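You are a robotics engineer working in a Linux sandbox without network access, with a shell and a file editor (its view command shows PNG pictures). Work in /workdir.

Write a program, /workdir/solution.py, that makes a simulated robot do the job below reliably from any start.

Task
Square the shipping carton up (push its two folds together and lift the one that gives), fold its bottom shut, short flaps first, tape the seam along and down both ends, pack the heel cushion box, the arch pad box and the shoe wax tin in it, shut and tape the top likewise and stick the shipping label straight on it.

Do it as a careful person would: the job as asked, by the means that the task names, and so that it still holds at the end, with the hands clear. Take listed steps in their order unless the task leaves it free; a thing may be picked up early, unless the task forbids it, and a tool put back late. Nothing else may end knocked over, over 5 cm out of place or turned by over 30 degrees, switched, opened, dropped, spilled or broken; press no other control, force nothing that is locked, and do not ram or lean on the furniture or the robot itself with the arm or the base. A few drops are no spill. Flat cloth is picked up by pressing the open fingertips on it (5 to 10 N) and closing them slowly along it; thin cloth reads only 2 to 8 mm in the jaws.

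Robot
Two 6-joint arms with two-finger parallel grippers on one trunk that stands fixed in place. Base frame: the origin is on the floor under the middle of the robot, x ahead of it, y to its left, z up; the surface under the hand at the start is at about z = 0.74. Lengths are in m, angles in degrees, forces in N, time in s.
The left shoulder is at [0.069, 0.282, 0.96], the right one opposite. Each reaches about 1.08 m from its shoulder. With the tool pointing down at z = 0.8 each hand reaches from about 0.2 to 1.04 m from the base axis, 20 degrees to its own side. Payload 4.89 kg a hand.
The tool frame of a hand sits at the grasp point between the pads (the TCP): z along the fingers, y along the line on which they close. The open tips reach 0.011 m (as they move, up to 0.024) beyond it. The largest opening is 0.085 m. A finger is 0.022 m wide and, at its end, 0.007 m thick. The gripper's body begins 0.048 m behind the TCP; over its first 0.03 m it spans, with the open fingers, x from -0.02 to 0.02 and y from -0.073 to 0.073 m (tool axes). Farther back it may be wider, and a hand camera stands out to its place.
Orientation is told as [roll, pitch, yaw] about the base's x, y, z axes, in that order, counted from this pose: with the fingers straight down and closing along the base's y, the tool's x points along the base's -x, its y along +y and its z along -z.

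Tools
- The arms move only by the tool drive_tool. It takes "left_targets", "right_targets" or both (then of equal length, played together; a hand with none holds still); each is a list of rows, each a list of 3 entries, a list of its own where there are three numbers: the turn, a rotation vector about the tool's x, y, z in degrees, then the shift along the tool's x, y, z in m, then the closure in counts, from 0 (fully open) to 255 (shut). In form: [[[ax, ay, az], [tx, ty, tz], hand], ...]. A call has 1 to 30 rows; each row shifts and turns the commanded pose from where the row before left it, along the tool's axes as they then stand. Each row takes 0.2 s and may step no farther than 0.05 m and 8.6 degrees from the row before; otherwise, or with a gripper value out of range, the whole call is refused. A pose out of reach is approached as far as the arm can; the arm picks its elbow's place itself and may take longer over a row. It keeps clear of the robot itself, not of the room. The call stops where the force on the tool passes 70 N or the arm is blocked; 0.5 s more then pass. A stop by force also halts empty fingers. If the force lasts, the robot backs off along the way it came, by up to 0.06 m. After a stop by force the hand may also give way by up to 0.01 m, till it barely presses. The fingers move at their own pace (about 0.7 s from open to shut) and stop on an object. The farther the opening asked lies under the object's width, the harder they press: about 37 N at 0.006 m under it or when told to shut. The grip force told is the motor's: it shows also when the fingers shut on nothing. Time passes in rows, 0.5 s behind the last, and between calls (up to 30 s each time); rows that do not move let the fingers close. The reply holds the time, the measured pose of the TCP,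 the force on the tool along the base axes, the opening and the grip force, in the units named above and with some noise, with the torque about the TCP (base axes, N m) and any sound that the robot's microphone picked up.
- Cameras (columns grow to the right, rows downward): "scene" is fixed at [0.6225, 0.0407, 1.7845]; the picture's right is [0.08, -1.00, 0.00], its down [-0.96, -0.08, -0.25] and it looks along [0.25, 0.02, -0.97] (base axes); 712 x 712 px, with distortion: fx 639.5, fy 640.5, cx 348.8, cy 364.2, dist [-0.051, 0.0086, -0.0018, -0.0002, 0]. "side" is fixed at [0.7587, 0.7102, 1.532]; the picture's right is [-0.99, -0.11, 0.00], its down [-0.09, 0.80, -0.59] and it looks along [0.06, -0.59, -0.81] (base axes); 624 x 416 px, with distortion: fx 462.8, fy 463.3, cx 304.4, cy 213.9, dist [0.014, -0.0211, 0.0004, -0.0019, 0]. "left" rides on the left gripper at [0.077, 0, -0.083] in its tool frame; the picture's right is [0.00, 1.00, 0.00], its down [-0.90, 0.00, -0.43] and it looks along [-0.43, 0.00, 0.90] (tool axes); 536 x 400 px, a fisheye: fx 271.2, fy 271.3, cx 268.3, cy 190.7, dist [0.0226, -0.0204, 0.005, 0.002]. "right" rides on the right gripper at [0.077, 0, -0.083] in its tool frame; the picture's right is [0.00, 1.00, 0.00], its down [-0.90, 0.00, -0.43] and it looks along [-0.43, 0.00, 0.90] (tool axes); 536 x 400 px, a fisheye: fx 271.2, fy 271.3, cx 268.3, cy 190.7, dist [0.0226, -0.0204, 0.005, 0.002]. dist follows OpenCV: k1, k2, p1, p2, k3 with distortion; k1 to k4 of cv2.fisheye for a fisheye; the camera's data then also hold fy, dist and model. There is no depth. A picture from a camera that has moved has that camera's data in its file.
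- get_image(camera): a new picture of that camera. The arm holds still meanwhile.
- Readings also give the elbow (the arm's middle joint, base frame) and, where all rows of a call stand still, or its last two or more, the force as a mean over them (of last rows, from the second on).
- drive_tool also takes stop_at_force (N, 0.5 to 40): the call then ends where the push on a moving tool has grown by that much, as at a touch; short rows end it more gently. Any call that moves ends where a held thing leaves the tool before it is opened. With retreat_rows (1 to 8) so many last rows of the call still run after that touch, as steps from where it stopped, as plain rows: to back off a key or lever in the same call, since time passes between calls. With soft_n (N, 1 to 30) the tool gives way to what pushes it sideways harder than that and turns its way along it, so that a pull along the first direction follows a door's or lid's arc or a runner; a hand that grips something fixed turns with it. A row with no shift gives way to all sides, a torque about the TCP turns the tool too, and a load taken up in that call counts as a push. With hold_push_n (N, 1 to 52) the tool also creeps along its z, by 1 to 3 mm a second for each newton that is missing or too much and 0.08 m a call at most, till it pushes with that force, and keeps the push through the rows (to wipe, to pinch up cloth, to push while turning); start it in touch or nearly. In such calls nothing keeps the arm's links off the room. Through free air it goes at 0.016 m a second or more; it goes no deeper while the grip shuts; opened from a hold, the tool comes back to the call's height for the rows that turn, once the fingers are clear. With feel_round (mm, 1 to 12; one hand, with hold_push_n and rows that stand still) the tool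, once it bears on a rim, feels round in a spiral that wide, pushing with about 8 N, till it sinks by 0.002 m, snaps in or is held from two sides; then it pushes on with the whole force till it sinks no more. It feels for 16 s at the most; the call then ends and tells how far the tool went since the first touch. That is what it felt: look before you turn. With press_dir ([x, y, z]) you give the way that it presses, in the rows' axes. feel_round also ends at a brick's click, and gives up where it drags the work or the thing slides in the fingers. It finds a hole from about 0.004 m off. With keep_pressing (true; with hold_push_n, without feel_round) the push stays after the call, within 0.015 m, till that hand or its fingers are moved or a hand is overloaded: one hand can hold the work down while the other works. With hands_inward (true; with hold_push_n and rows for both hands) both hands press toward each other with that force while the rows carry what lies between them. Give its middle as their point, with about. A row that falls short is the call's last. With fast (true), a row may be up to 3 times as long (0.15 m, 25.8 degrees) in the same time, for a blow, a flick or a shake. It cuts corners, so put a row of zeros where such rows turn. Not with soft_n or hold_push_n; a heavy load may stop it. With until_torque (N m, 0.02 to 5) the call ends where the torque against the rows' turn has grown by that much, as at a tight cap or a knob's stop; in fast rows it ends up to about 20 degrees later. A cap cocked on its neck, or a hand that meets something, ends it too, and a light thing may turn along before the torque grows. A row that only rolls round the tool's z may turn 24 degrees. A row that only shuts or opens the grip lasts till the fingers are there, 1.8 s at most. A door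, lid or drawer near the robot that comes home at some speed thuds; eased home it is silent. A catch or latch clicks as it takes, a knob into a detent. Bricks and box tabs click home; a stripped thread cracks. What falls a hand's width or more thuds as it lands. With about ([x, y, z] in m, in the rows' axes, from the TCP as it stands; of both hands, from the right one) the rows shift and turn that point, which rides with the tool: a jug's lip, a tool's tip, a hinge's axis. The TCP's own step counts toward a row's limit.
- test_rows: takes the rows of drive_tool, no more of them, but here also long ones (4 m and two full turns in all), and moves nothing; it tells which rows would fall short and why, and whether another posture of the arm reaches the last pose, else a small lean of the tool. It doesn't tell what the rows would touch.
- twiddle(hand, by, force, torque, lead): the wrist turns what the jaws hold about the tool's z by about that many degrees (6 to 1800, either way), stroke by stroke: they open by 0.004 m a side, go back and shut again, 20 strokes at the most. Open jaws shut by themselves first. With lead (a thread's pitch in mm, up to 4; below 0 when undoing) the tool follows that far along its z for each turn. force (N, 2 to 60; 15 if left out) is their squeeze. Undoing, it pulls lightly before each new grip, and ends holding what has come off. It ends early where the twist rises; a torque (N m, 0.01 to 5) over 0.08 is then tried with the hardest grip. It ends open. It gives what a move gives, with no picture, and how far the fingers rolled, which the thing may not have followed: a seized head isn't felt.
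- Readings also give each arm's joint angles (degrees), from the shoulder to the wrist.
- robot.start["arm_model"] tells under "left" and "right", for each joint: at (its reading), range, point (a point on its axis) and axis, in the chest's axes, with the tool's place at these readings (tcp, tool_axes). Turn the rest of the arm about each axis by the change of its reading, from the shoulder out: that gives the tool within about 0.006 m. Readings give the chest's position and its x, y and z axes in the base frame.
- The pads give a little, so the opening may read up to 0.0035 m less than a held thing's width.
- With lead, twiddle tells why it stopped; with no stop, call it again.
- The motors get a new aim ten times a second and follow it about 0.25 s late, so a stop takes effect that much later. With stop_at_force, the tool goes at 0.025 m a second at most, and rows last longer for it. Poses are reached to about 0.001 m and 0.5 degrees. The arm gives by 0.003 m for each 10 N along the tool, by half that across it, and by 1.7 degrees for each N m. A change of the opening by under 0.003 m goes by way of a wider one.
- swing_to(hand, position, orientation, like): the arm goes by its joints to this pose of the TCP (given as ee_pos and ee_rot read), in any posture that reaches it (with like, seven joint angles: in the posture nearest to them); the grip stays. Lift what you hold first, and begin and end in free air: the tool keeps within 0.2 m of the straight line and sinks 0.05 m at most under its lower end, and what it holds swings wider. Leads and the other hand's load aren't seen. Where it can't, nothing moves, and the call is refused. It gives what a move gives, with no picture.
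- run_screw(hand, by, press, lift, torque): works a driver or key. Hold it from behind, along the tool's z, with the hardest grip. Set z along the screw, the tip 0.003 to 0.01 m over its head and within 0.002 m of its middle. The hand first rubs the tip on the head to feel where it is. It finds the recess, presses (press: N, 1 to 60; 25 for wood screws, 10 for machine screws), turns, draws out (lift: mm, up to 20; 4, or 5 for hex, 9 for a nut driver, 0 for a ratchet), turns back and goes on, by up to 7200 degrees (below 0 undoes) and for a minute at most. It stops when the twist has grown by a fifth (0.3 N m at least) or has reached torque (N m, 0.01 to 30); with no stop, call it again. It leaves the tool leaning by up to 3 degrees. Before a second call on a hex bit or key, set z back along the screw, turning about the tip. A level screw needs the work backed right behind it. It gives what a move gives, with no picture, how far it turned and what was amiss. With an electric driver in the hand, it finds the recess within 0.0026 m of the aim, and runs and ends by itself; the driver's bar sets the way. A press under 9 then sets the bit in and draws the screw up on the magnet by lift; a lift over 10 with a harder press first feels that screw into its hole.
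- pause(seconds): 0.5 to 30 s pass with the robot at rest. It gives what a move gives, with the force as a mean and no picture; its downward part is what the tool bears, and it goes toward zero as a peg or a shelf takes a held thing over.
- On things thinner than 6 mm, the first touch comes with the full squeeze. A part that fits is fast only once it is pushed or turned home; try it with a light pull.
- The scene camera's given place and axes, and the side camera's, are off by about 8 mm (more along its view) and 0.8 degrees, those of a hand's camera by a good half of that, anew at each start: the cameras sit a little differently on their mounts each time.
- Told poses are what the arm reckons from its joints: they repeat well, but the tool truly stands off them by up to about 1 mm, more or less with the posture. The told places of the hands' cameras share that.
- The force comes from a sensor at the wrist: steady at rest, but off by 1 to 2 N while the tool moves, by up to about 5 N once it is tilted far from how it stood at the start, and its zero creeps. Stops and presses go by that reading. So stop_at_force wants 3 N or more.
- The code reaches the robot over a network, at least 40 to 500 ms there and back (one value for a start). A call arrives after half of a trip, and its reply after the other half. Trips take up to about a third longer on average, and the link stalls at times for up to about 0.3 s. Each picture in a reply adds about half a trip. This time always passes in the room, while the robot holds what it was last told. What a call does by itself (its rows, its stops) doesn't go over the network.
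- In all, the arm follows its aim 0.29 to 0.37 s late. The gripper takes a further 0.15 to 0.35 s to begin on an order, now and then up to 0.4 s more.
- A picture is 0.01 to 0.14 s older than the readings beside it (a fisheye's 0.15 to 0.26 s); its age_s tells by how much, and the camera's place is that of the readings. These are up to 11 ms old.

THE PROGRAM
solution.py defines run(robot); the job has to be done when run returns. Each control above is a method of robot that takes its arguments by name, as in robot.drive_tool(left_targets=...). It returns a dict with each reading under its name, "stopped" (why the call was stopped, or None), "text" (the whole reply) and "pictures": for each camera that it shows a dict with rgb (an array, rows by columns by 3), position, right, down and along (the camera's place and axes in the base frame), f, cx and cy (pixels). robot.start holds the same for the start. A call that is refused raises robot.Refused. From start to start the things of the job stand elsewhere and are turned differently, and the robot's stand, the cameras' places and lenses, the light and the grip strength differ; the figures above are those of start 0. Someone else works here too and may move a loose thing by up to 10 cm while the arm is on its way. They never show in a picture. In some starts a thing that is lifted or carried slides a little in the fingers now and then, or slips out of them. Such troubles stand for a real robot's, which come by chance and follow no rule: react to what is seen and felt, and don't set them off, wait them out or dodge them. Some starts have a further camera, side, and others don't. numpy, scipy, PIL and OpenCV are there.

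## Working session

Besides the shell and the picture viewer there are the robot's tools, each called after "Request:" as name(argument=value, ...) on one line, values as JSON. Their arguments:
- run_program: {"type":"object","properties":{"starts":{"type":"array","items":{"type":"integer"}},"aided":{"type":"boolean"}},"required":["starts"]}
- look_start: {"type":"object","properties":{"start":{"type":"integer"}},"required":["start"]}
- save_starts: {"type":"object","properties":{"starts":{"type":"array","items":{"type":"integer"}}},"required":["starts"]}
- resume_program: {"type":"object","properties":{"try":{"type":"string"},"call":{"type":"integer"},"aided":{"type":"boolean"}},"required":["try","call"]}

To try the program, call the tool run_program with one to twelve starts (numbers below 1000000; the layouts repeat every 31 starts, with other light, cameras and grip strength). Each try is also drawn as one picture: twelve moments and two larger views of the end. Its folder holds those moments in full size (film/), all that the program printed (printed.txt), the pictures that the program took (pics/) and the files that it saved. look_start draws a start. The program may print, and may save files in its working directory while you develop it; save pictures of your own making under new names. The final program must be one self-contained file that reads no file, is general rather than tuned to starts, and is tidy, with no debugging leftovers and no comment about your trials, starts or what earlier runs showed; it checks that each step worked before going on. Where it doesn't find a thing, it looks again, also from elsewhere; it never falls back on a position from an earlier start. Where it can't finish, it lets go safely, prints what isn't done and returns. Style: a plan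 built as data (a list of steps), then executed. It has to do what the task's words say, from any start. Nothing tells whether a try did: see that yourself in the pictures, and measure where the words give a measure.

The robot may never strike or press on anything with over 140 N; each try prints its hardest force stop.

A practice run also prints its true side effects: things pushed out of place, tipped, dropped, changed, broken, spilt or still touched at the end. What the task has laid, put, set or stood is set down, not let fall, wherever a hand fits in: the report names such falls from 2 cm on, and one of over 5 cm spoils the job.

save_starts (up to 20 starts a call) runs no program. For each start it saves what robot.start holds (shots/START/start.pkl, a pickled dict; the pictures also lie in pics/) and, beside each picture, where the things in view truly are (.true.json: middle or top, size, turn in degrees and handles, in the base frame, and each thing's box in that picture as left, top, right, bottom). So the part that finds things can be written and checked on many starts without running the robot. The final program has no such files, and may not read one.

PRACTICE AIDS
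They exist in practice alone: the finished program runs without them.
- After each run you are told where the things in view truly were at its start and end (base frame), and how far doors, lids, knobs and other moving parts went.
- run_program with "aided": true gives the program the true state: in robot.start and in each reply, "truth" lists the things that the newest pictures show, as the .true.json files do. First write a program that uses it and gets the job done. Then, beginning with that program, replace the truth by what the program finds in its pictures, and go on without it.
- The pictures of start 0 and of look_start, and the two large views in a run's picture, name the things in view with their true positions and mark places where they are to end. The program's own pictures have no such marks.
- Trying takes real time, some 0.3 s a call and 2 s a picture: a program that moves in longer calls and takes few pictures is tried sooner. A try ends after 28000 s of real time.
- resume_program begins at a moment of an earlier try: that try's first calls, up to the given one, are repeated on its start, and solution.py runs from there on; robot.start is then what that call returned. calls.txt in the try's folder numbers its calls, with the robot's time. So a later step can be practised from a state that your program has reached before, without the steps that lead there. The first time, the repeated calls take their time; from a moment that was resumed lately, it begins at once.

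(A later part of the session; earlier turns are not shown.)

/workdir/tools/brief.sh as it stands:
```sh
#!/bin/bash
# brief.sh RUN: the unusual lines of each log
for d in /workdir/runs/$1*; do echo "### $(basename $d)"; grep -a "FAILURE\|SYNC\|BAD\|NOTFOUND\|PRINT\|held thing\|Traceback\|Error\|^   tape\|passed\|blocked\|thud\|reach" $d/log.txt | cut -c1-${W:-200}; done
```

```bash
cd /workdir; ls; ls runs | tail -20; wc -l dev/*.py; tools/brief.sh 034 | head -150
```

```text
__pycache__
bak
dev
pics
runs
shots
solution.py
start0
tools
v
032_start22
032_start33
032_start34
032_start35
032_start36
032_start37
032_start38
032_start39
033_start22
033_start24
033_start33
033_start37
034_start42
034_start44
034_start47
034_start50
034_start51
034_start59
034_start60
034_start62
   446 dev/core.py
   162 dev/dbg.py
    39 dev/dbg_old.py
    19 dev/e1.py
    29 dev/e10.py
    15 dev/e11.py
    25 dev/e12.py
    31 dev/e13.py
    19 dev/e2.py
    28 dev/e3.py
    27 dev/e4.py
    42 dev/e5.py
    34 dev/e6.py
    38 dev/e7.py
    34 dev/e8.py
     7 dev/e9.py
   695 dev/job.py
    47 dev/kin.py
    96 dev/lib0.py
    44 dev/ops.py
    21 dev/s1.py
   178 dev/scene.py
   507 dev/sight.py
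    12 dev/tp.py
  2595 total
### 034_start42
 21  41.4 make_room:1285[3] |l 770 186 787 F2.6 1.6 -3.2 o55.4 |r 734 -115 788 F1.9 -0.8 -0.7 o51.5 STOP in row 3 (left hand): the held thing left the tool; 
   SYNC left -4.5 -1.6 3.4 -0.1 -0.4 0.3
   SYNC right -4.6 0.5 3.9 0.3 -0.5 0.0
   SYNC left 1.2 -0.9 -0.4 -0.2 0.0 -0.1
   SYNC right 0.7 2.0 -1.6 -0.1 0.1 0.3
   tape |0 43 -21 |1 44 -25 |4 47 -23 |10 49 -16 |16 50 -3 |24 50 12 |32 49 26 |- - 26 |- - 18 |- 51 - |- 47 -
FAILURE the heel cushion box has slid in the fingers [('pack', 1655), ('check_hold', 1502), ('require', 1942), ('require', 26)]
PRINT Trouble while trying to pack the heel cushion box: the heel cushion box has slid in the fingers.
   SYNC left -1.5 -0.3 0.8 -0.1 -0.2 0.1
   SYNC left 1.2 -0.9 -0.4 0.2 0.1 0.4
   SYNC left 0.7 -0.7 1.1 0.3 0.1 0.3
   loc#51 carton 736.9 42.1 48.7 87.6 96.0 0.3 270.0 | sh 0.92 fm 153 n 500 fits 4 cpu 0.8 | err 1.9 1.1 -0.6 -0.9 29.7 0.3 btf=1 ftf=-1 lbf=90 ltf=66 lw=88 rbf=90 rtf=66 z792 tilt90 BAD
   loc#52 carton 736.2 42.1 49.1 87.6 96.0 0.3 270.0 | sh 0.94 fm 86 n 267 fits 1 cpu 0.2 | err 1.2 1.1 -0.2 -0.9 29.7 0.3 bbf=90 btf=1 fbf=90 ftf=-1 ltf=66 lw=88 rbf=90 rtf=66 z792 tilt90 BAD
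FAILURE the tape gun has slipped out of the fingers [('return_gun', 1541), ('put_back', 1526), ('set_down', 1511), ('require', 1942), ('require', 26)]
PRINT Trouble while trying to put the gun back: the tape gun has slipped out of the fingers.
   SYNC right 0.9 -0.3 -2.0 -0.0 -0.0 -0.0
FAILURE the tape gun has slipped out of the fingers [('return_gun', 1540), ('take_gun', 1535), ('take', 1482), ('check_hold', 1500), ('see_hold', 1490), ('require', 1942), ('require', 26)]
PRINT Trouble while trying to put the gun back: the tape gun has slipped out of the fingers.
   SYNC right -0.4 1.5 -1.4 -0.2 0.2 0.1
   tape |5 43 -23 |3 45 -20 |5 48 -4 |11 51 13 |16 51 18 |23 52 14 |29 49 13 |- - 55 |- - 50 |- 48 - |- 46 -
PRINT The carton is packed, taped and labelled.
### 034_start44
 21  35.1 make_room:1285[3] |l 792 82 791 F1.0 0.5 -2.0 o52.4 |r 829 -219 791 F1.0 -2.3 -2.7 o52.0 STOP in row 3 (left hand): the held thing left the tool; 
   SYNC left -3.5 0.5 0.7 -0.1 -0.5 0.1
   SYNC right -2.4 0.1 0.6 0.2 -0.4 -0.1
   SYNC right -0.1 0.8 1.4 0.0 -0.1 -0.1
   SYNC right -0.5 -0.2 -1.4 0.3 -0.0 0.0
   SYNC left -0.4 -1.5 -0.5 -0.2 -0.0 0.1
   SYNC right -1.1 0.8 -1.3 0.1 0.3 0.0
   tape |7 41 -13 |6 42 -17 |8 43 -16 |12 47 -10 |18 46 1 |24 45 16 |30 45 30 |- - 20 |- - 19 |- 43 - |- 43 -
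   SYNC right -1.4 0.5 0.2 0.3 0.2 -0.1
   SYNC left 0.3 -1.2 -1.1 -0.1 -0.0 -0.1
199 366.7 carry:1385[14] |l 685 60 824 F-1.2 5.3 1.2 o50.4 |r 784 -192 824 F-2.1 -5.5 2.3 o49.9 STOP in row 9 (right hand): the held thing left the tool;
   SYNC left -0.1 0.8 1.1 0.5 -0.2 0.8
   SYNC right -1.5 -0.4 -0.4 -0.1 -0.1 0.6
   SYNC left -1.0 1.6 0.3 0.2 -0.2 -0.2
   SYNC left 1.5 -0.3 -0.6 -0.1 0.2 0.1
   SYNC left 0.7 -1.4 0.1 -0.1 -0.2 -0.0
   SYNC right -0.1 0.4 -1.8 -0.1 0.2 0.2
   tape |11 41 -16 |7 43 -14 |8 45 -1 |12 47 18 |16 49 26 |21 49 24 |28 47 22 |- - 45 |- - 40 |- 49 - |- 46 -
PRINT The carton is packed, taped and labelled.
### 034_start47
 21  40.5 make_room:1285[3] |l 752 98 783 F2.4 0.7 -4.0 o52.1 |r 752 -205 784 F1.9 -1.5 -2.4 o51.6 STOP in row 3 (left hand): the held thing left the tool; 
   SYNC left -5.0 0.2 4.0 -0.1 -0.5 0.3
   SYNC right -4.5 0.5 3.3 0.2 -0.3 -0.4
 67 133.8 carry:1386[8] |l 739 103 884 F-0.1 0.4 0.5 o53.2 |r 740 -174 883 F0.4 -3.2 0.2 o50.0 STOP in row 7 (right hand): the held thing left the tool;
 81 160.2 carry:1386[8] |l 625 53 885 F0.1 1.8 1.8 o53.2 |r 840 -127 885 F0.6 -2.0 -0.3 o50.0 STOP in row 7 (left hand): the held thing left the tool; 
   SYNC right -1.3 0.8 0.4 -0.2 -0.2 -0.1
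FAILURE the tape does not cover the seam [('check_tape', 1633)]
   tape |50 41 -19 |49 44 -23 |46 46 -21 |-1 -2 -1 |-2 -1 -1 |-1 -2 -1 |-0 -1 -0 |- - 24 |- - 23 |- 0 - |- -2 - |-1 -1 -1 |-1 -2 -1 |-1 -1 -1 |-2 -1 -1 |-2 -1 -1 |-1 -2 -1 |-0 -1 -1 |-0 -1 -0 |- 0 - |
PRINT Trouble while trying to check the bottom tape: the tape does not cover the seam.
   SYNC right 0.4 -1.4 0.6 -0.1 -0.1 -0.1
FAILURE the tape does not cover the seam [('check_tape', 1633)]
   tape |49 43 -19 |48 46 -23 |47 46 -22 |44 47 -19 |43 48 -11 |39 49 4 |-1 -1 1 |- - 22 |- - 19 |- 1 - |- -0 - |-1 -1 1 |-1 -1 1 |- -3 - |- 1 - |- -1 - |- -0 - |-1 -1 -1 |-1 -1 1 |-1 -1 1 |- -1 - |- 
PRINT Trouble while trying to check the bottom tape: the tape does not cover the seam.
   SYNC right 0.3 1.3 -0.9 0.0 0.1 0.3
   tape |50 43 -19 |48 46 -22 |47 46 -21 |45 48 -19 |42 49 -10 |40 47 4 |36 50 19 |- - 20 |- - 16 |- 48 - |- 45 -
323 614.2 carry:1386[8] |l 740 102 836 F0.2 0.3 0.6 o50.0 |r 740 -171 838 F0.6 -3.0 0.8 o64.8 STOP in row 6 (right hand): the held thing left the tool;
337 638.5 carry:1385[14] |l 722 102 839 F0.8 3.4 1.1 o50.0 |r 718 -171 836 F2.7 -3.4 -1.9 o46.7 STOP in row 2 (right hand): the held thing left the tool;
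   SYNC left -1.9 -1.2 -0.6 0.0 -0.1 0.3
353 671.3 carry:1386[8] |l 628 50 809 F-0.5 2.5 1.3 o50.0 |r 837 -125 811 F0.7 -3.0 -0.2 o50.0 STOP in row 6 (right hand): the held thing left the tool;
   SYNC left -1.4 0.6 -0.1 0.2 -0.2 0.1
   SYNC left -1.5 0.7 -1.2 -0.1 -0.2 -0.2
   loc#63 carton 735.5 -31.1 48.7 87.9 96.0 -0.3 270.0 | sh 0.90 fm 185 n 509 fits 4 cpu 0.8 | err 0.5 1.4 -0.3 -0.1 30.0 -0.0 bbf=90 ftf=-1 lbf=90 ltf=67 lw=88 rbf=90 rtf=65 z792 tilt90 BAD
   loc#64 carton 736.1 -31.9 48.7 87.9 96.0 -0.3 270.0 | sh 0.98 fm 131 n 324 fits 1 cpu 0.2 | err 1.1 0.6 -0.2 -0.1 30.0 -0.0 bbf=90 fbf=90 ftf=-1 ltf=67 lw=88 rbf=90 rtf=65 z792 tilt90 BAD
   SYNC right -0.8 1.9 -2.3 0.3 0.4 0.2
FAILURE the tape does not cover the seam [('check_tape', 1633)]
   tape |50 44 -20 |47 45 -20 |47 46 -12 |45 48 5 |42 48 18 |39 49 23 |-1 -2 -7 |- - 51 |- - 47 |- -1 - |- 42 - |-1 -2 -0 |-1 -2 -6 |- 0 - |- -1 - |-0 -2 -1 |-1 -2 -0 |-1 -2 -7 |- 2 - |- 0 - |- -1 -
PRINT Trouble while trying to check the top tape: the tape does not cover the seam.
   SYNC right -0.6 1.0 -1.5 -0.1 0.2 0.0
   tape |49 45 -20 |48 46 -20 |47 48 -11 |44 50 4 |40 52 18 |39 49 24 |35 49 22 |- - 52 |- - 50 |- 52 - |- 52 -
PRINT The carton is packed, taped and labelled.
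### 034_start50
   SYNC right -0.2 -1.1 -1.3 0.0 -0.1 -0.0
   tape |15 44 -19 |6 45 -24 |1 47 -23 |4 50 -19 |7 50 -10 |12 51 5 |19 50 22 |- - 23 |- - 22 |- 53 - |- 51 -
   SYNC right -0.2 1.5 0.4 -0.1 -0.2 -0.1
FAILURE there is no room for the arms [('pack', 1653), ('take', 1464), ('choose', 1945), ('choose', 362), ('require', 1942), ('require', 26)]
PRINT Trouble while trying to pack the arch pad box: there is no room for the arms.
FAILURE there is no room for the arms [('pack', 1653), ('take', 1464), ('choose', 1945), ('choose', 362), ('require', 1942), ('require', 26)]
PRINT Trouble while trying to pack the arch pad box: there is no room for the arms.
FAILURE there is no room for the arms [('pack', 1653), ('take', 1464), ('choose', 1945), ('choose', 362), ('require', 1942), ('require', 26)]
PRINT Trouble while trying to pack the arch pad box: there is no room for the arms.
   SYNC left -0.8 2.1 -0.4 -0.2 -0.2 -0.2
FAILURE there is no room for the arms [('pack', 1653), ('take', 1464), ('choose', 1945), ('choose', 362), ('require', 1942), ('require', 26)]
PRINT Trouble while trying to pack the arch pad box: there is no room for the arms.
FAILURE there is no room for the arms [('pack', 1653), ('take', 1464), ('choose', 1945), ('choose', 362), ('require', 1942), ('require', 26)]
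PRINT Trouble while trying to pack the arch pad box: there is no room for the arms.
FAILURE there is no room for the arms [('pack', 1653), ('take', 1464), ('choose', 1945), ('choose', 362), ('require', 1942), ('require', 26)]
PRINT Trouble while trying to pack the arch pad box: there is no room for the arms.
PRINT Not done: pack the arch pad box; pack the shoe wax tin; fold the short top flaps; fold the long top flaps; tape the top; put the gun back; check the top tape; peel the label off the feeder; stic
### 034_start51
 21  39.9 make_room:1285[3] |l 751 196 783 F1.8 1.1 -2.5 o52.6 |r 751 -106 782 F2.8 -1.0 -3.8 o51.8 STOP in row 3 (left hand): the held thing left the tool; 
   SYNC left -4.7 0.2 2.5 -0.1 -0.4 0.1
   SYNC right -3.8 1.1 3.2 0.4 -0.3 -0.2
   SYNC right -2.8 0.7 -0.8 0.0 0.1 -0.4
   tape |30 46 -20 |31 46 -26 |34 48 -24 |35 50 -20 |39 51 -10 |40 52 4 |42 50 20 |- - 18 |- - 16 |- 47 - |- 46 -
   SYNC left -1.2 0.8 -0.8 0.0 0.3 -0.0
   loc#45 carton 736.7 40.7 48.7 88.6 93.6 0.5 270.0 | sh 0.90 fm 200 n 604 fits 4 cpu 0.8 | err 3.7 1.2 -0.1 0.1 27.3 0.4 bbf=90 btf=1 ftf=-1 lbf=90 ltf=67 lw=88 rtf=66 z792 tilt90 BAD
   loc#46 carton 736.3 40.0 49.0 88.6 93.6 0.5 270.0 | sh 0.94 fm 99 n 325 fits 1 cpu 0.2 | err 3.3 0.5 0.2 0.1 27.3 0.4 bbf=90 btf=1 fbf=90 ftf=-1 ltf=67 lw=88 rbf=90 rtf=66 z792 tilt90 BAD
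   SYNC right -1.0 1.1 -2.0 0.2 0.2 -0.0
   tape |32 46 -22 |30 48 -20 |32 50 -12 |33 51 5 |36 52 16 |38 52 13 |42 53 7 |- - 45 |- - 41 |- 50 - |- 50 -
PRINT The carton is packed, taped and labelled.
### 034_start59
 21  38.2 make_room:1285[3] |l 810 302 785 F0.8 -0.4 -1.4 o52.5 |r 811 0 785 F-0.1 0.0 -0.1 o54.8 STOP in row 3 (right hand): the held thing left the tool;
   SYNC right -2.1 -0.1 -0.1 0.0 -0.1 0.1
   SYNC left -1.4 0.6 -0.7 -0.1 -0.4 -0.0
   SYNC right 1.4 0.7 -0.1 -0.1 0.0 -0.5
   SYNC right -0.4 2.1 -1.6 0.3 0.1 0.3
   tape |47 44 -19 |45 43 -23 |46 46 -20 |47 47 -14 |44 48 0 |44 47 17 |40 47 31 |- - 25 |- - 24 |- 49 - |- 48 -
   SYNC left -0.2 -1.7 0.0 0.0 -0.1 0.1
   SYNC left -2.0 1.1 -1.1 0.2 0.2 -0.2
   SYNC left -1.6 0.5 -0.3 -0.4 -0.1 -0.1
   loc#45 carton 731.8 152.4 46.9 88.7 96.0 0.5 270.0 | sh 0.88 fm 178 n 537 fits 4 cpu 0.8 | err 1.3 1.9 0.1 0.2 30.1 0.7 bbf=90 btf=1 ftf=-1 lbf=90 ltf=66 lw=88 rtf=66 z792 tilt90 BAD
   loc#46 carton 731.4 151.9 46.8 88.7 96.0 0.5 270.0 | sh 0.93 fm 118 n 320 fits 1 cpu 0.2 | err 0.9 1.4 -0.1 0.2 30.1 0.7 bbf=90 btf=1 fbf=90 ftf=-1 lbf=90 ltf=66 lw=88 rtf=66 z792 tilt90 BAD
   tape |45 40 -20 |45 44 -22 |43 48 -18 |45 49 -10 |44 51 5 |43 49 19 |40 47 35 |- - 31 |- - 31 |- 48 - |- 48 -
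PRINT The carton is packed, taped and labelled.
### 034_start60
 22  43.7 make_room:1285[3] |l 699 149 794 F-2.1 -1.1 1.9 o52.5 |r 698 -150 793 F-1.7 0.5 1.6 o52.5 STOP in row 3 (left hand): the held thing left the tool; 
   SYNC left 1.4 -0.2 -2.6 -0.0 0.1 -0.0
   SYNC right 0.4 -0.5 -2.7 0.0 -0.0 0.1
   tape |30 40 -20 |23 43 -23 |23 46 -21 |23 48 -15 |26 48 -4 |30 47 11 |35 48 26 |- - 24 |- - 22 |- 48 - |- 48 -
   SYNC right 1.5 0.4 0.5 -0.2 -0.3 0.2
   SYNC left 1.4 -0.4 0.7 -0.1 0.1 0.0
   SYNC right 0.1 1.4 -0.7 -0.0 0.1 0.1
   tape |32 42 -22 |24 42 -20 |23 46 -7 |24 47 11 |25 48 15 |29 49 9 |34 48 4 |- - 54 |- - 52 |- 50 - |- 49 -
   SYNC right 0.9 -0.8 0.9 -0.2 0.1 -0.4
PRINT The carton is packed, taped and labelled.
### 034_start62
 21  43.5 make_room:1285[3] |l 784 177 789 F-0.5 -0.7 0.5 o52.4 |r 747 -122 789 F-0.1 0.0 0.6 o52.1 STOP in row 3 (left hand): the held thing left the tool; 
   SYNC right -0.6 0.4 -1.5 0.2 0.2 -0.1
   SYNC left -0.8 0.3 -1.4 0.0 -0.0 0.1
   SYNC left -0.4 -1.7 -0.3 0.2 -0.2 -0.2
FAILURE the tape gun has slipped out of the fingers [('tape', 1563), ('take_gun', 1535), ('take', 1482), ('check_hold', 1500), ('see_hold', 1490), ('require', 1942), ('require', 26)]
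PRINT Trouble while trying to tape the bottom: the tape gun has slipped out of the fingers.
   SYNC right 1.3 2.7 -1.6 -0.1 0.4 0.3
   tape |37 42 -18 |22 44 -24 |3 48 -21 |-12 49 -16 |-15 48 -3 |-16 51 12 |- 50 26 |- - 24 |- - 22 |- 50 - |- 47 -
197 421.1 carry:1386[8] |l 739 163 836 F-0.9 -1.4 -1.1 o50.5 |r 740 -112 837 F-1.5 1.8 -0.7 o50.5 STOP in row 6 (right hand): the held thing left the tool;
211 448.2 carry:1385[14] |l 723 163 865 F0.7 1.0 -3.9 o50.5 |r 723 -110 864 F-2.0 -1.0 -1.3 o50.2 STOP in row 5 (right hand): the held thing left the tool;
213 453.4 carry:1386[8] |l 740 162 808 F-1.3 -2.1 -2.6 o50.5 |r 739 -112 808 F-0.6 1.4 -0.9 o50.2 STOP in row 7 (left hand): the held thing left the tool; 
   SYNC left 0.1 0.6 -1.5 -0.2 -0.2 -0.0
   SYNC left -2.0 0.2 -0.1 -0.4 -0.2 0.1
   SYNC right 0.2 1.6 -2.2 -0.2 0.2 0.0
   tape |43 44 -21 |30 46 -18 |1 49 -6 |-10 49 11 |-15 51 12 |-16 50 2 |- 50 -2 |- - 52 |- - 46 |- 54 - |- 52 -
PRINT The carton is packed, taped and labelled.
```

```bash
cd /workdir; sed -n 1,350p dev/job.py
```

```text
# -------------------------------------------------------------- hand poses

WORK_X, WORK_YAW = 0.735, 50
ACROSS = yawed(-90) @ DOWN
PARKED = {hand: Pose(vec(0.62, 0.42 * SIDE[hand], 1.08), DOWN, OPEN) for hand in HANDS}
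GUN_GRASP = Pose(vec(-0.173, 0.035, 0), frame(vec(sind(10), 0, -cosd(10)), X), 0.0)
GUN_BALLS = np.vstack([balls_along((0, 0, -0.016), (0, 0, 0.016), 0.011),
                       balls_along((-0.16, 0.035, 0), (-0.28, 0.035, 0), 0.016),
                       *(balls_along((-0.025, 0.02, k), (-0.06, 0.04, k), 0.016) for k in (-0.012, 0.012)),
                       np.c_[block(ROLL, (0.08, 0.08, 0.034), form=ROUND)[:, ::2].reshape(-1, 3), np.full(30, 0.014)]])

# The right wall's angle as the carton opens, the right hand's lean and the push of both hands in N.
OPENING_ARC = ((10, 4, 32), (18, 2, 25), (25, 0, 20), (35, -5, 16), (50, -10, 11), (65, -15, 7))
BESIDE_FOLDS, LEAST_OPENING = (0, 4, -7), 11

# The roller's way: along the seam and over the top face in mm, and the gun's steepness.
TAPE_UP_WALL = ((-117, -31, 100), (-117, -20, 100))
TAPE_ONTO_TOP = ((-117, -5, 100), (-124, 2, 99), (-124, 9, 97), (-117, 14, 93), (-107, 15, 88), (-105, 7, 85), (-80, 6, 83))
TAPE_FIRST_HALF = ((-50, 6, 80), (-20, 6, 75))
TAPE_SECOND_HALF = ((30, 5, 55), (80, 4.5, 34), (95, 5, 8), (110, 4.5, 2))
TAPE_ROUND_EDGE = ((117, 11, 0), (127, 7, 0), (130, -2, 0), (122, -7, 0), (122, -14, 0))
TAPE_START, TAPE_END, TAPE_BASE = (-122, -44, 100), (122, -42, 0), 0.0012

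# The label's pinched end as it is laid: angle and distance from its far edge, and the hand's pitch.
LABEL_ARC = ((55, 0.135, 30), (51, 0.12, 30), (45, 0.119, 28), (32, 0.12, 28), (20, 0.121, 28), (12, 0.121, 28),
             (7, 0.119, 28))
LABEL_PINCH, LABEL_EDGE = 0.016, vec(-LABEL_LENGTH / 2, 0.038, TAPE_BASE)
LABEL_PEEL = (0, 0.01), (0.001, 0.02), (0.005, 0.04), (0.012, 0.06), (0.02, 0.09), (0.02, 0.13)


def touch_pose(point, normal, R, o=0.0):
    """The fingertips just touch the plane through a point, from the side that its normal faces."""
    return Pose.tip(point + normal * (0.011 * abs(R[:, 0] @ normal) + (0.007 + o / 2) * abs(R[:, 1] @ normal)), R, o)


def leaning(lean, camera):
    """Axes of a hand that points down, its wrist leaning toward a level vector by its length in degrees."""
    angle = np.linalg.norm(lean)
    return frame(-Z * cosd(angle) - lean * (sind(angle) / max(angle, 1e-9)), camera)


def flap_pose(hinge, out, angle, radius, R, o=0.0, away=0.0):
    """The fingertips on the outside of a flap that is folded inward by an angle."""
    along, normal = Z * cosd(angle) - out * sind(angle), out * cosd(angle) + Z * sind(angle)
    return touch_pose(hinge + along * radius + normal * (BOARD + away), normal, R, o)


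def wall_pose(hand, splay, pitch, flip, raised, away):
    """Both fingertips against an end wall, as seen from the middle of the carton."""
    out = Y * SIDE[hand]
    R = frame(vec(cosd(pitch), 0, -sind(pitch)) * cosd(splay) - out * sind(splay), out * flip)
    return Pose.tip(out * (HALF_LENGTH + away) + R[:, 0] * flip * 0.011 + raised, R, 0.05)


def fold_poses(angle, lean, push, pitch=0):
    """The hands at the two folds of the lying carton, as seen from the middle of its lowest wall."""
    R = rot(X, lean) @ rot(Y, -pitch) @ ACROSS
    fold = vec(0, -LENGTH / 2 - WIDTH * cosd(angle), BOARD + WIDTH * sind(angle))
    overlap = 0.006 * (angle > 0) + 0.026 * sind(pitch)
    return {'left': Pose.tip(vec(0, LENGTH / 2 + 0.013 - push * SIDE_GIVE, 0.0015), ACROSS, 0.052),
            'right': Pose.tip(fold - R[:, 0] * (0.013 - push * SIDE_GIVE) + R[:, 2] * overlap, R, 0.052)}


def bending_pose(angle, lean, pitch, away=0.0):
    """The right fingertips against the right wall of the lying carton."""
    along, out = vec(0, -cosd(angle), sind(angle)), vec(0, -sind(angle), -cosd(angle))
    R = rot(X, lean * ramp(angle, 90, 125)) @ rot(Y, -pitch) @ ACROSS
    tip = along * WIDTH - Y * 0.014 - Z * 0.02 if angle < 90 else along * 0.16 + out * 0.003 - R[:, 0] * 0.011
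    return Pose.tip(vec(0, -LENGTH / 2 - away, 0.003) + tip, R)


def roller_pose(along, up, steepness):
    """The hand that holds the gun's roller at a place given in mm, as seen from the middle of the seam."""
    nose = -vec(cosd(steepness), 0, sind(steepness))
    return GUN_GRASP.placed(vec(along / 1000, 0, up / 1000 + TAPE_BASE), np.column_stack([nose, np.cross(Y, nose), Y]))


def pinch_pose(point, ahead, pitch, o=0.0):
    """One finger under a sheet and one over it."""
    return Pose.tip(point, frame(ahead * cosd(pitch) - Z * sind(pitch), np.cross(ahead, Z))).opened(o)


def laying_pose(angle, distance, pitch):
    """The hand that lays the label, as seen from the middle of the seam."""
    return pinch_pose(LABEL_EDGE + vec(cosd(angle), 0, sind(angle)) * distance, -X, pitch)


def at(origin, Q, station):
    return {hand: pose.placed(origin, Q) for hand, pose in station.items()}


# --------------------------------------------------------------------- job

class Job:
    """The steps of the job. Each one looks, acts, and checks what it did."""

    def __init__(self, robot):
        self.rig = Rig(robot)
        self.bench = Bench(self.rig)
        self.carton = self.bench.carton
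        self.held = dict.fromkeys(HANDS)
        self.homes = {}

    def survey(self):
        self.bench.survey()

    def room_at(self, balls, place):
        moved = moved_balls(balls, vec(place[0], place[1], TABLE), yawed(place[2]))
        return self.rig.room_gap(moved, ('bench', 'carton'))

    # ---- squaring up

    def sliding_way(self):
        """Places through which the flat carton slides to where the hands have room at its folds; none if they have."""
        start = self.carton.place[:3]
        corners = block(Z * 0.004, (2 * (LONG_HINGE + FLAP), LENGTH + WIDTH + BOARD, 0))[0]
        rim = np.vstack([balls_along(a, b, 0.002) for a, b in zip(corners, np.roll(corners, 1, 0))])
        hands = np.vstack([moved_balls(hand_balls(pose.o), pose.p + Y * WIDTH / 2, pose.R)
                           for pose in fold_poses(*BESIDE_FOLDS).values()])
        needed = np.vstack([rim, hands[hands[:, 2] < 0.12]])
        if 0.735 < start[0] < 0.81 and abs(start[2]) < 10 and self.room_at(needed, start) > 0.008:
            return []

        def merit(place):
            return (min(self.room_at(needed, place), 0.018) - 0.05 * abs(place[0] - 0.75) - 0.0002 * abs(place[2])
                    - 0.02 * abs(place[1] - 0.04))

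        goal = vec(*max(product(np.arange(0.75, 0.812, 0.015), start[1] + np.arange(-0.1, 0.1, 0.004), (-7, 0, 7)), key=merit))
        nudges = np.array(list(product((0, -0.004, 0.004, -0.008, 0.008), (0, -0.004, 0.004, -0.008, 0.008), [0])))
        way = [start]
        for left in range(max(4, int(abs(goal[2] - start[2]) / 3)) + 2, 1, -1):
            ahead = way[-1] + (goal - way[-1]) / left
            way.append(ahead + max(nudges, key=lambda n: min(self.room_at(rim, ahead + n), 0.008) - 0.1 * np.abs(n).sum()))
        return way[1:] + [goal]

    def make_room(self):
        """Slides the flat carton, under the fingertips, to where both folds can be reached."""
        rig, carton, way = self.rig, self.carton, self.sliding_way()

        def press(place, height, spots):
            return at(vec(place[0], place[1], TABLE + height), yawed(place[2]),
                      {h: Pose.tip(vec(-spots[1], spots[0] * SIDE[h], 0), ACROSS, 0.052) for h in HANDS})

        if not way or carton.shear > LEAST_OPENING:
            return
        spots = rig.choose([(0.15, 0), (0.15, 0.05), (0.15, 0.09), (0.12, 0.09), (0.1, 0.1)],
                           lambda spots: [press(place, 0.1, spots) for place in (carton.place, way[-1])])
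        self.bench.approach(carton, press(carton.place, 0.1, spots))
        way = self.sliding_way() or way[-1:]
        rig.move(press(carton.place, 0.025, spots))
        rig.move(*(press(place, 0.004, spots) for place in (carton.place, carton.place, *way)), step=0.01, turn=3)
        rig.move(press(way[-1], 0.02, spots), press(way[-1], 0.1, spots))
        carton.place[:3] = way[-1]
        self.bench.find(carton)
        require(not self.sliding_way() or carton.is_near(way[-1], 0.008, 3), 'the carton did not slide along')

    def open_up(self):
        """Pushes the two folds together and lifts the one that gives."""
        rig, carton = self.rig, self.carton

        def folds(angle, lean, push, pitch=0, shift=0.0, up=0.0):
            return at(carton.front() + carton.axes() @ vec(0, -shift, up), carton.axes(), fold_poses(angle, lean, push, pitch))

        def arc(pitch, shift):
            return [folds(*way, pitch * ramp(way[0], 18, 50), shift * ramp(way[0], 25, 50)) for way in OPENING_ARC]

        if carton.shear > LEAST_OPENING:
            return
        self.bench.approach(carton, folds(*BESIDE_FOLDS, up=0.11))
        pitch, shift = rig.choose(product((0, 10, 20, 30), (0, 0.025)), lambda option: arc(*option)[3:],
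                                  ['carton', 'bench', 'order board', *self.bench.goods], 0.01)
        rig.move(folds(*BESIDE_FOLDS, up=0.02))
        lifted = folds(0, 4, 10)
        lifted['right'] += carton.axes() @ vec(0, 0.001, 0.03)
        carton.opened = True
        rig.move(folds(*BESIDE_FOLDS), folds(0, 4, 9), lifted, step=0.007)
        rig.move(arc(pitch, shift)[0], step=0.003, dwell=2)
        rig.move(*arc(pitch, shift)[1:], step=0.012)
        rig.pause(3)
        rig.move(folds(50, -10, 0, pitch, shift), folds(35, -5, -5, pitch, shift), folds(22, 0, -8, pitch, shift, 0.03), step=0.02)
        carton.place[:2] -= shift * carton.axes()[:2, 1]
        carton.place = carton.sheared(17)
        self.bench.find(carton)
        require(carton.shear > LEAST_OPENING, 'the carton did not open')

    def set_square(self):
        """Holds the carton by a flap and bends its walls past square, so that they spring back to it."""
        rig, carton = self.rig, self.carton
        R = rot(Y, -55) @ DOWN

        def pin(back, up):
            return at(carton.front(), carton.axes(), {'left': touch_pose(vec(-0.105 - back, -0.015, BOARD + up), Z, R)})

        def bend(angle, slant, away=0.0, up=0.0):
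            return at(carton.front() + Z * up, carton.axes(), {'right': bending_pose(angle, *slant, away)})

        start = carton.shear
        slant = rig.choose(product((0, 15, 30), (15, 25, 35)),
                           lambda slant: [{**pin(0, 0.02), **bend(a, slant)} for a in (60, 90, 110, 131)], ['carton'])
        self.bench.approach(carton, {**pin(0.08, 0.04), **bend(start, slant, 0.008, 0.07)}, margin=0.02)
        rig.move({**pin(0.035, 0.012), **bend(start, slant, 0.008, 0.03)}, {**pin(0, 0.008), **bend(start, slant, 0.005)},
                 step=0.03)
        rig.move(pin(0, -0.0045), step=0.005, dwell=1)
        rig.move(*(bend(angle, slant) for angle in np.linspace(start, 131, 10)), step=0.035)
        rig.pause(8)
        rig.move(*(bend(angle, slant) for angle in (120, 105, 90, 75)), bend(65, slant, 0.02), step=0.035)
        rig.move({**pin(0, 0.012), **bend(65, slant, 0.03, 0.03)}, pin(0.08, 0.04))
        carton.place = carton.sheared(80)
        self.bench.find(carton)
        require(carton.shear > 72, 'the carton does not stay square')

    # ---- turning the carton

    def work_place(self):
        """The place on the bench with the most room round the standing carton."""
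        probe = np.array([[0, 0, 0.04, 0], [0.05, 0, 0.04, 0]])
        y = max(np.arange(-0.08, 0.16, 0.005),
                key=lambda y: min(self.room_at(probe, (WORK_X, y, 0)), 0.225) - 0.1 * abs(y - 0.04))
        return vec(WORK_X, y)

    def carry(self, tipped, yaw):
        """Takes the carton between both hands and sets it down at the work place, tipped and turned."""
        rig, carton = self.rig, self.carton
        tip, goal = tipped - carton.tipped, np.r_[self.work_place(), yaw]

        def way():
            corners = all_corners(carton.shape(90, *carton.place[4:])) - Z * carton.height(90, carton.tipped)
            frames = []
            for share, lift in [(0, 0)] + [(f, 0.014) for f in np.linspace(0, 1, 13)] + [(1, -0.0015)]:
                x, y, turn = carton.place[:3] + (goal - carton.place[:3]) * share
                Q = yawed(turn) @ rot(Y, tip * share)
                frames.append((vec(x, y, TABLE + lift - (corners @ Q[2]).min()), Q))
            return frames

        def hold(frame, away, grips):
            return at(*frame, {h: wall_pose(h, *grip, away) for h, grip in grips.items()})

        def stations(grips):
            return [hold(frames[0], 0.03, grips), hold(frames[-1], 0.025, grips)] + [hold(f, 0, grips) for f in frames[::2]]

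        if not tip and carton.is_near(goal, 0.035, 9):
            return
        frames, grips, raised = way(), {}, rot(Y, -tip) @ Z * 0.012 * (tipped == TOP_UP)
        options = list(product((45, 35, 55, 28, 65), (45, 55, 35, 65, 25) if tip else (60, 75, 45, 90), (1, -1), [raised]))
        for hand in HANDS:
            grips[hand] = rig.choose(options, lambda grip: stations({**grips, hand: grip}), ['carton'])
        self.bench.approach(carton, hold(frames[0], 0.03, grips))
        frames = way()
        rig.move(hold(frames[0], -0.005, grips), step=0.01, dwell=1)
        carton.elsewhere = [carton.place]
        carton.place = np.r_[goal, carton.shear if carton.bottom_shut else 90, FLAPS_OPEN if tip else carton.flaps, tipped]
        rig.move(*(hold(frame, -0.005, grips) for frame in frames[1:-1]), dwell=1)
        rig.move(hold(frames[-1], -0.005, grips), hold(frames[-1], 0.025, grips), step=0.007)
        views = self.bench.find(carton)
        require(carton.tipped == tipped and carton.is_near(goal, 0.035, 9), 'the carton did not go along')
        if tipped == BOTTOM_UP and carton.flaps.max() < 20:
            self.bench.calibrate(views)

    def keep_in_place(self):
        """Brings the carton back if it has left the work place."""
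        self.carry(self.carton.tipped, WORK_YAW)

    # ---- flaps

    def fold_short_flaps(self, angle):
        """Bends both short flaps past flat, so that they stay down."""
        rig, carton = self.rig, self.carton

        def flap(hand, pitch, angle, away=0.0):
            origin, Q = carton.top()
            out = Q[:, 0] * SIDE[hand]
            return flap_pose(origin + out * LENGTH / 2 + Z * (SHORT_HINGE - HALF_HEIGHT), out, angle, 0.06,
                             rot(Y, -pitch) @ leaning(out * 15, out), away=away)

        def flaps(angle, away=0.0):
            return {hand: flap(hand, pitch, angle, away) for hand, pitch in pitches.items()}

        self.keep_in_place()
        pitches = {h: rig.choose((15, 22, 30), lambda pitch: [{h: flap(h, pitch, a, 0.025)} for a in (0, 40, 80)], ['carton'])
                   for h in HANDS}
        self.bench.approach(carton, flaps(0, 0.025))
        rig.move(flaps(0), *(flaps(a) for a in np.linspace(15, 95, 7)))
        rig.move(flaps((95 + angle) / 2), flaps(angle), stop_at_force=15)
        rig.pause(4)
        rig.move(*(flaps(a) for a in np.linspace(100, 40, 5)), flaps(30, 0.03))
        carton.flaps[:] = SHORT_FOLDED
        self.bench.find(carton)
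        require(carton.flaps[0] > 45, 'the short flaps do not stay down')

    def fold_long_flaps(self):
        """Holds the short flaps down and folds the long ones over them."""
        rig, carton = self.rig, self.carton

        def press(height):
            R = leaning(Y * (1 + 12 * ramp(height, 0.03, 0.11)), -Y)
            return {'left': touch_pose(vec(0, -0.04 + 0.02 * ramp(height, 0.03, 0.11), height), Z, R, OPEN).placed(*carton.top())}

        def flap(hand, angle, away=0.0, lean=None):
            out, radius = -Y * SIDE[hand], {'left': 0.08, 'right': 0.084}[hand]
            R = leaning(leans[hand] if lean is None else lean, out)
            pose = flap_pose(out * WIDTH / 2 - Z * 0.001, out, angle, radius - (radius - 0.055) * angle / 90, R, 0.05, away)
            return {hand: pose.placed(*carton.top())}

        if carton.flaps[1] > 35:
            return
        self.keep_in_place()
        leans = {'right': Y * 22, 'left': rig.choose([vec(along, -15, 0) for along in (0, 10, 20, 30)],
                                                     lambda lean: [flap('left', a, 0.02, lean) for a in (0, 45, 90)], ['carton'])}
        self.bench.approach(carton, {**press(0.11), **flap('right', 0, 0.025)})
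        rig.move(press(0.03), press(-0.028), step=0.025, dwell=1)
        rig.move(*(flap('right', a) for a in (0, 8, 16, 25, 35, 45, 60, 75, 90)), flap('right', 90, -0.004))
        rig.move(press(0.125))
        rig.travel(flap('left', 0, 0.02))
        rig.move(*(flap('left', a) for a in np.linspace(0, 92, 9)))
        rig.pause(4)
        rig.move(*({**flap('left', a, away), **flap('right', a, away)} for a, away in ((70, 0), (50, 0), (35, 0.03))))
        carton.flaps[:] = LONG_FOLDED
        self.bench.find(carton)
        require(carton.flaps[1] > 35, 'the long flaps do not stay down')

    # ---- taking and setting down

    def take(self, hand, thing, grasps, width, balls):
        """Picks a thing up by one of its grasps; where reach is short, the hand leans and the thing tilts into it."""
        rig, bench, opening = self.rig, self.bench, max(width + 0.02, min(width + 0.033, 0.07))

        def reach(grasp, roll):
            pose = grasp.placed(thing.foot(), thing.axes())
            return Pose(pose.p, pose.R @ rot(X, roll), opening)

        roll, grasp = rig.choose(product((0, -5, 5, -10, 10), grasps),
                                 lambda option: [{hand: reach(*option[::-1]).back(d)} for d in (0, 0.08)],
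                                 [thing.name, 'order board', 'bench'], 0.006)
        bench.approach(thing, {hand: reach(grasp, roll).back(0.08) - thing.sidestep()})
        pose = reach(grasp, roll)
        rig.move({hand: pose.back(0.04) - thing.sidestep()}, step=0.02)
        if rig.move({hand: pose - thing.sidestep()}, {hand: pose}, stop_at_force=15):
            rig.grip(**{hand: 0.0})
        if abs(rig.opening(hand) - width) > 0.007:
            rig.grip(**{hand: opening})
            bench.missing.append(thing)
            raise Failure('the %s is not in the fingers' % thing.name)
        self.held[hand] = Held(thing, grasp, balls)
        self.homes.setdefault(thing, (pose, thing.place))
        rig.load[hand] = self.held[hand].load()
        bench.things.remove(thing)
        bench.map_room()
        rig.move({hand: rig.aim[hand] + Z * 0.015}, {hand: rig.aim[hand] + vec(-0.01, 0, 0.07)}, step=0.025)
```

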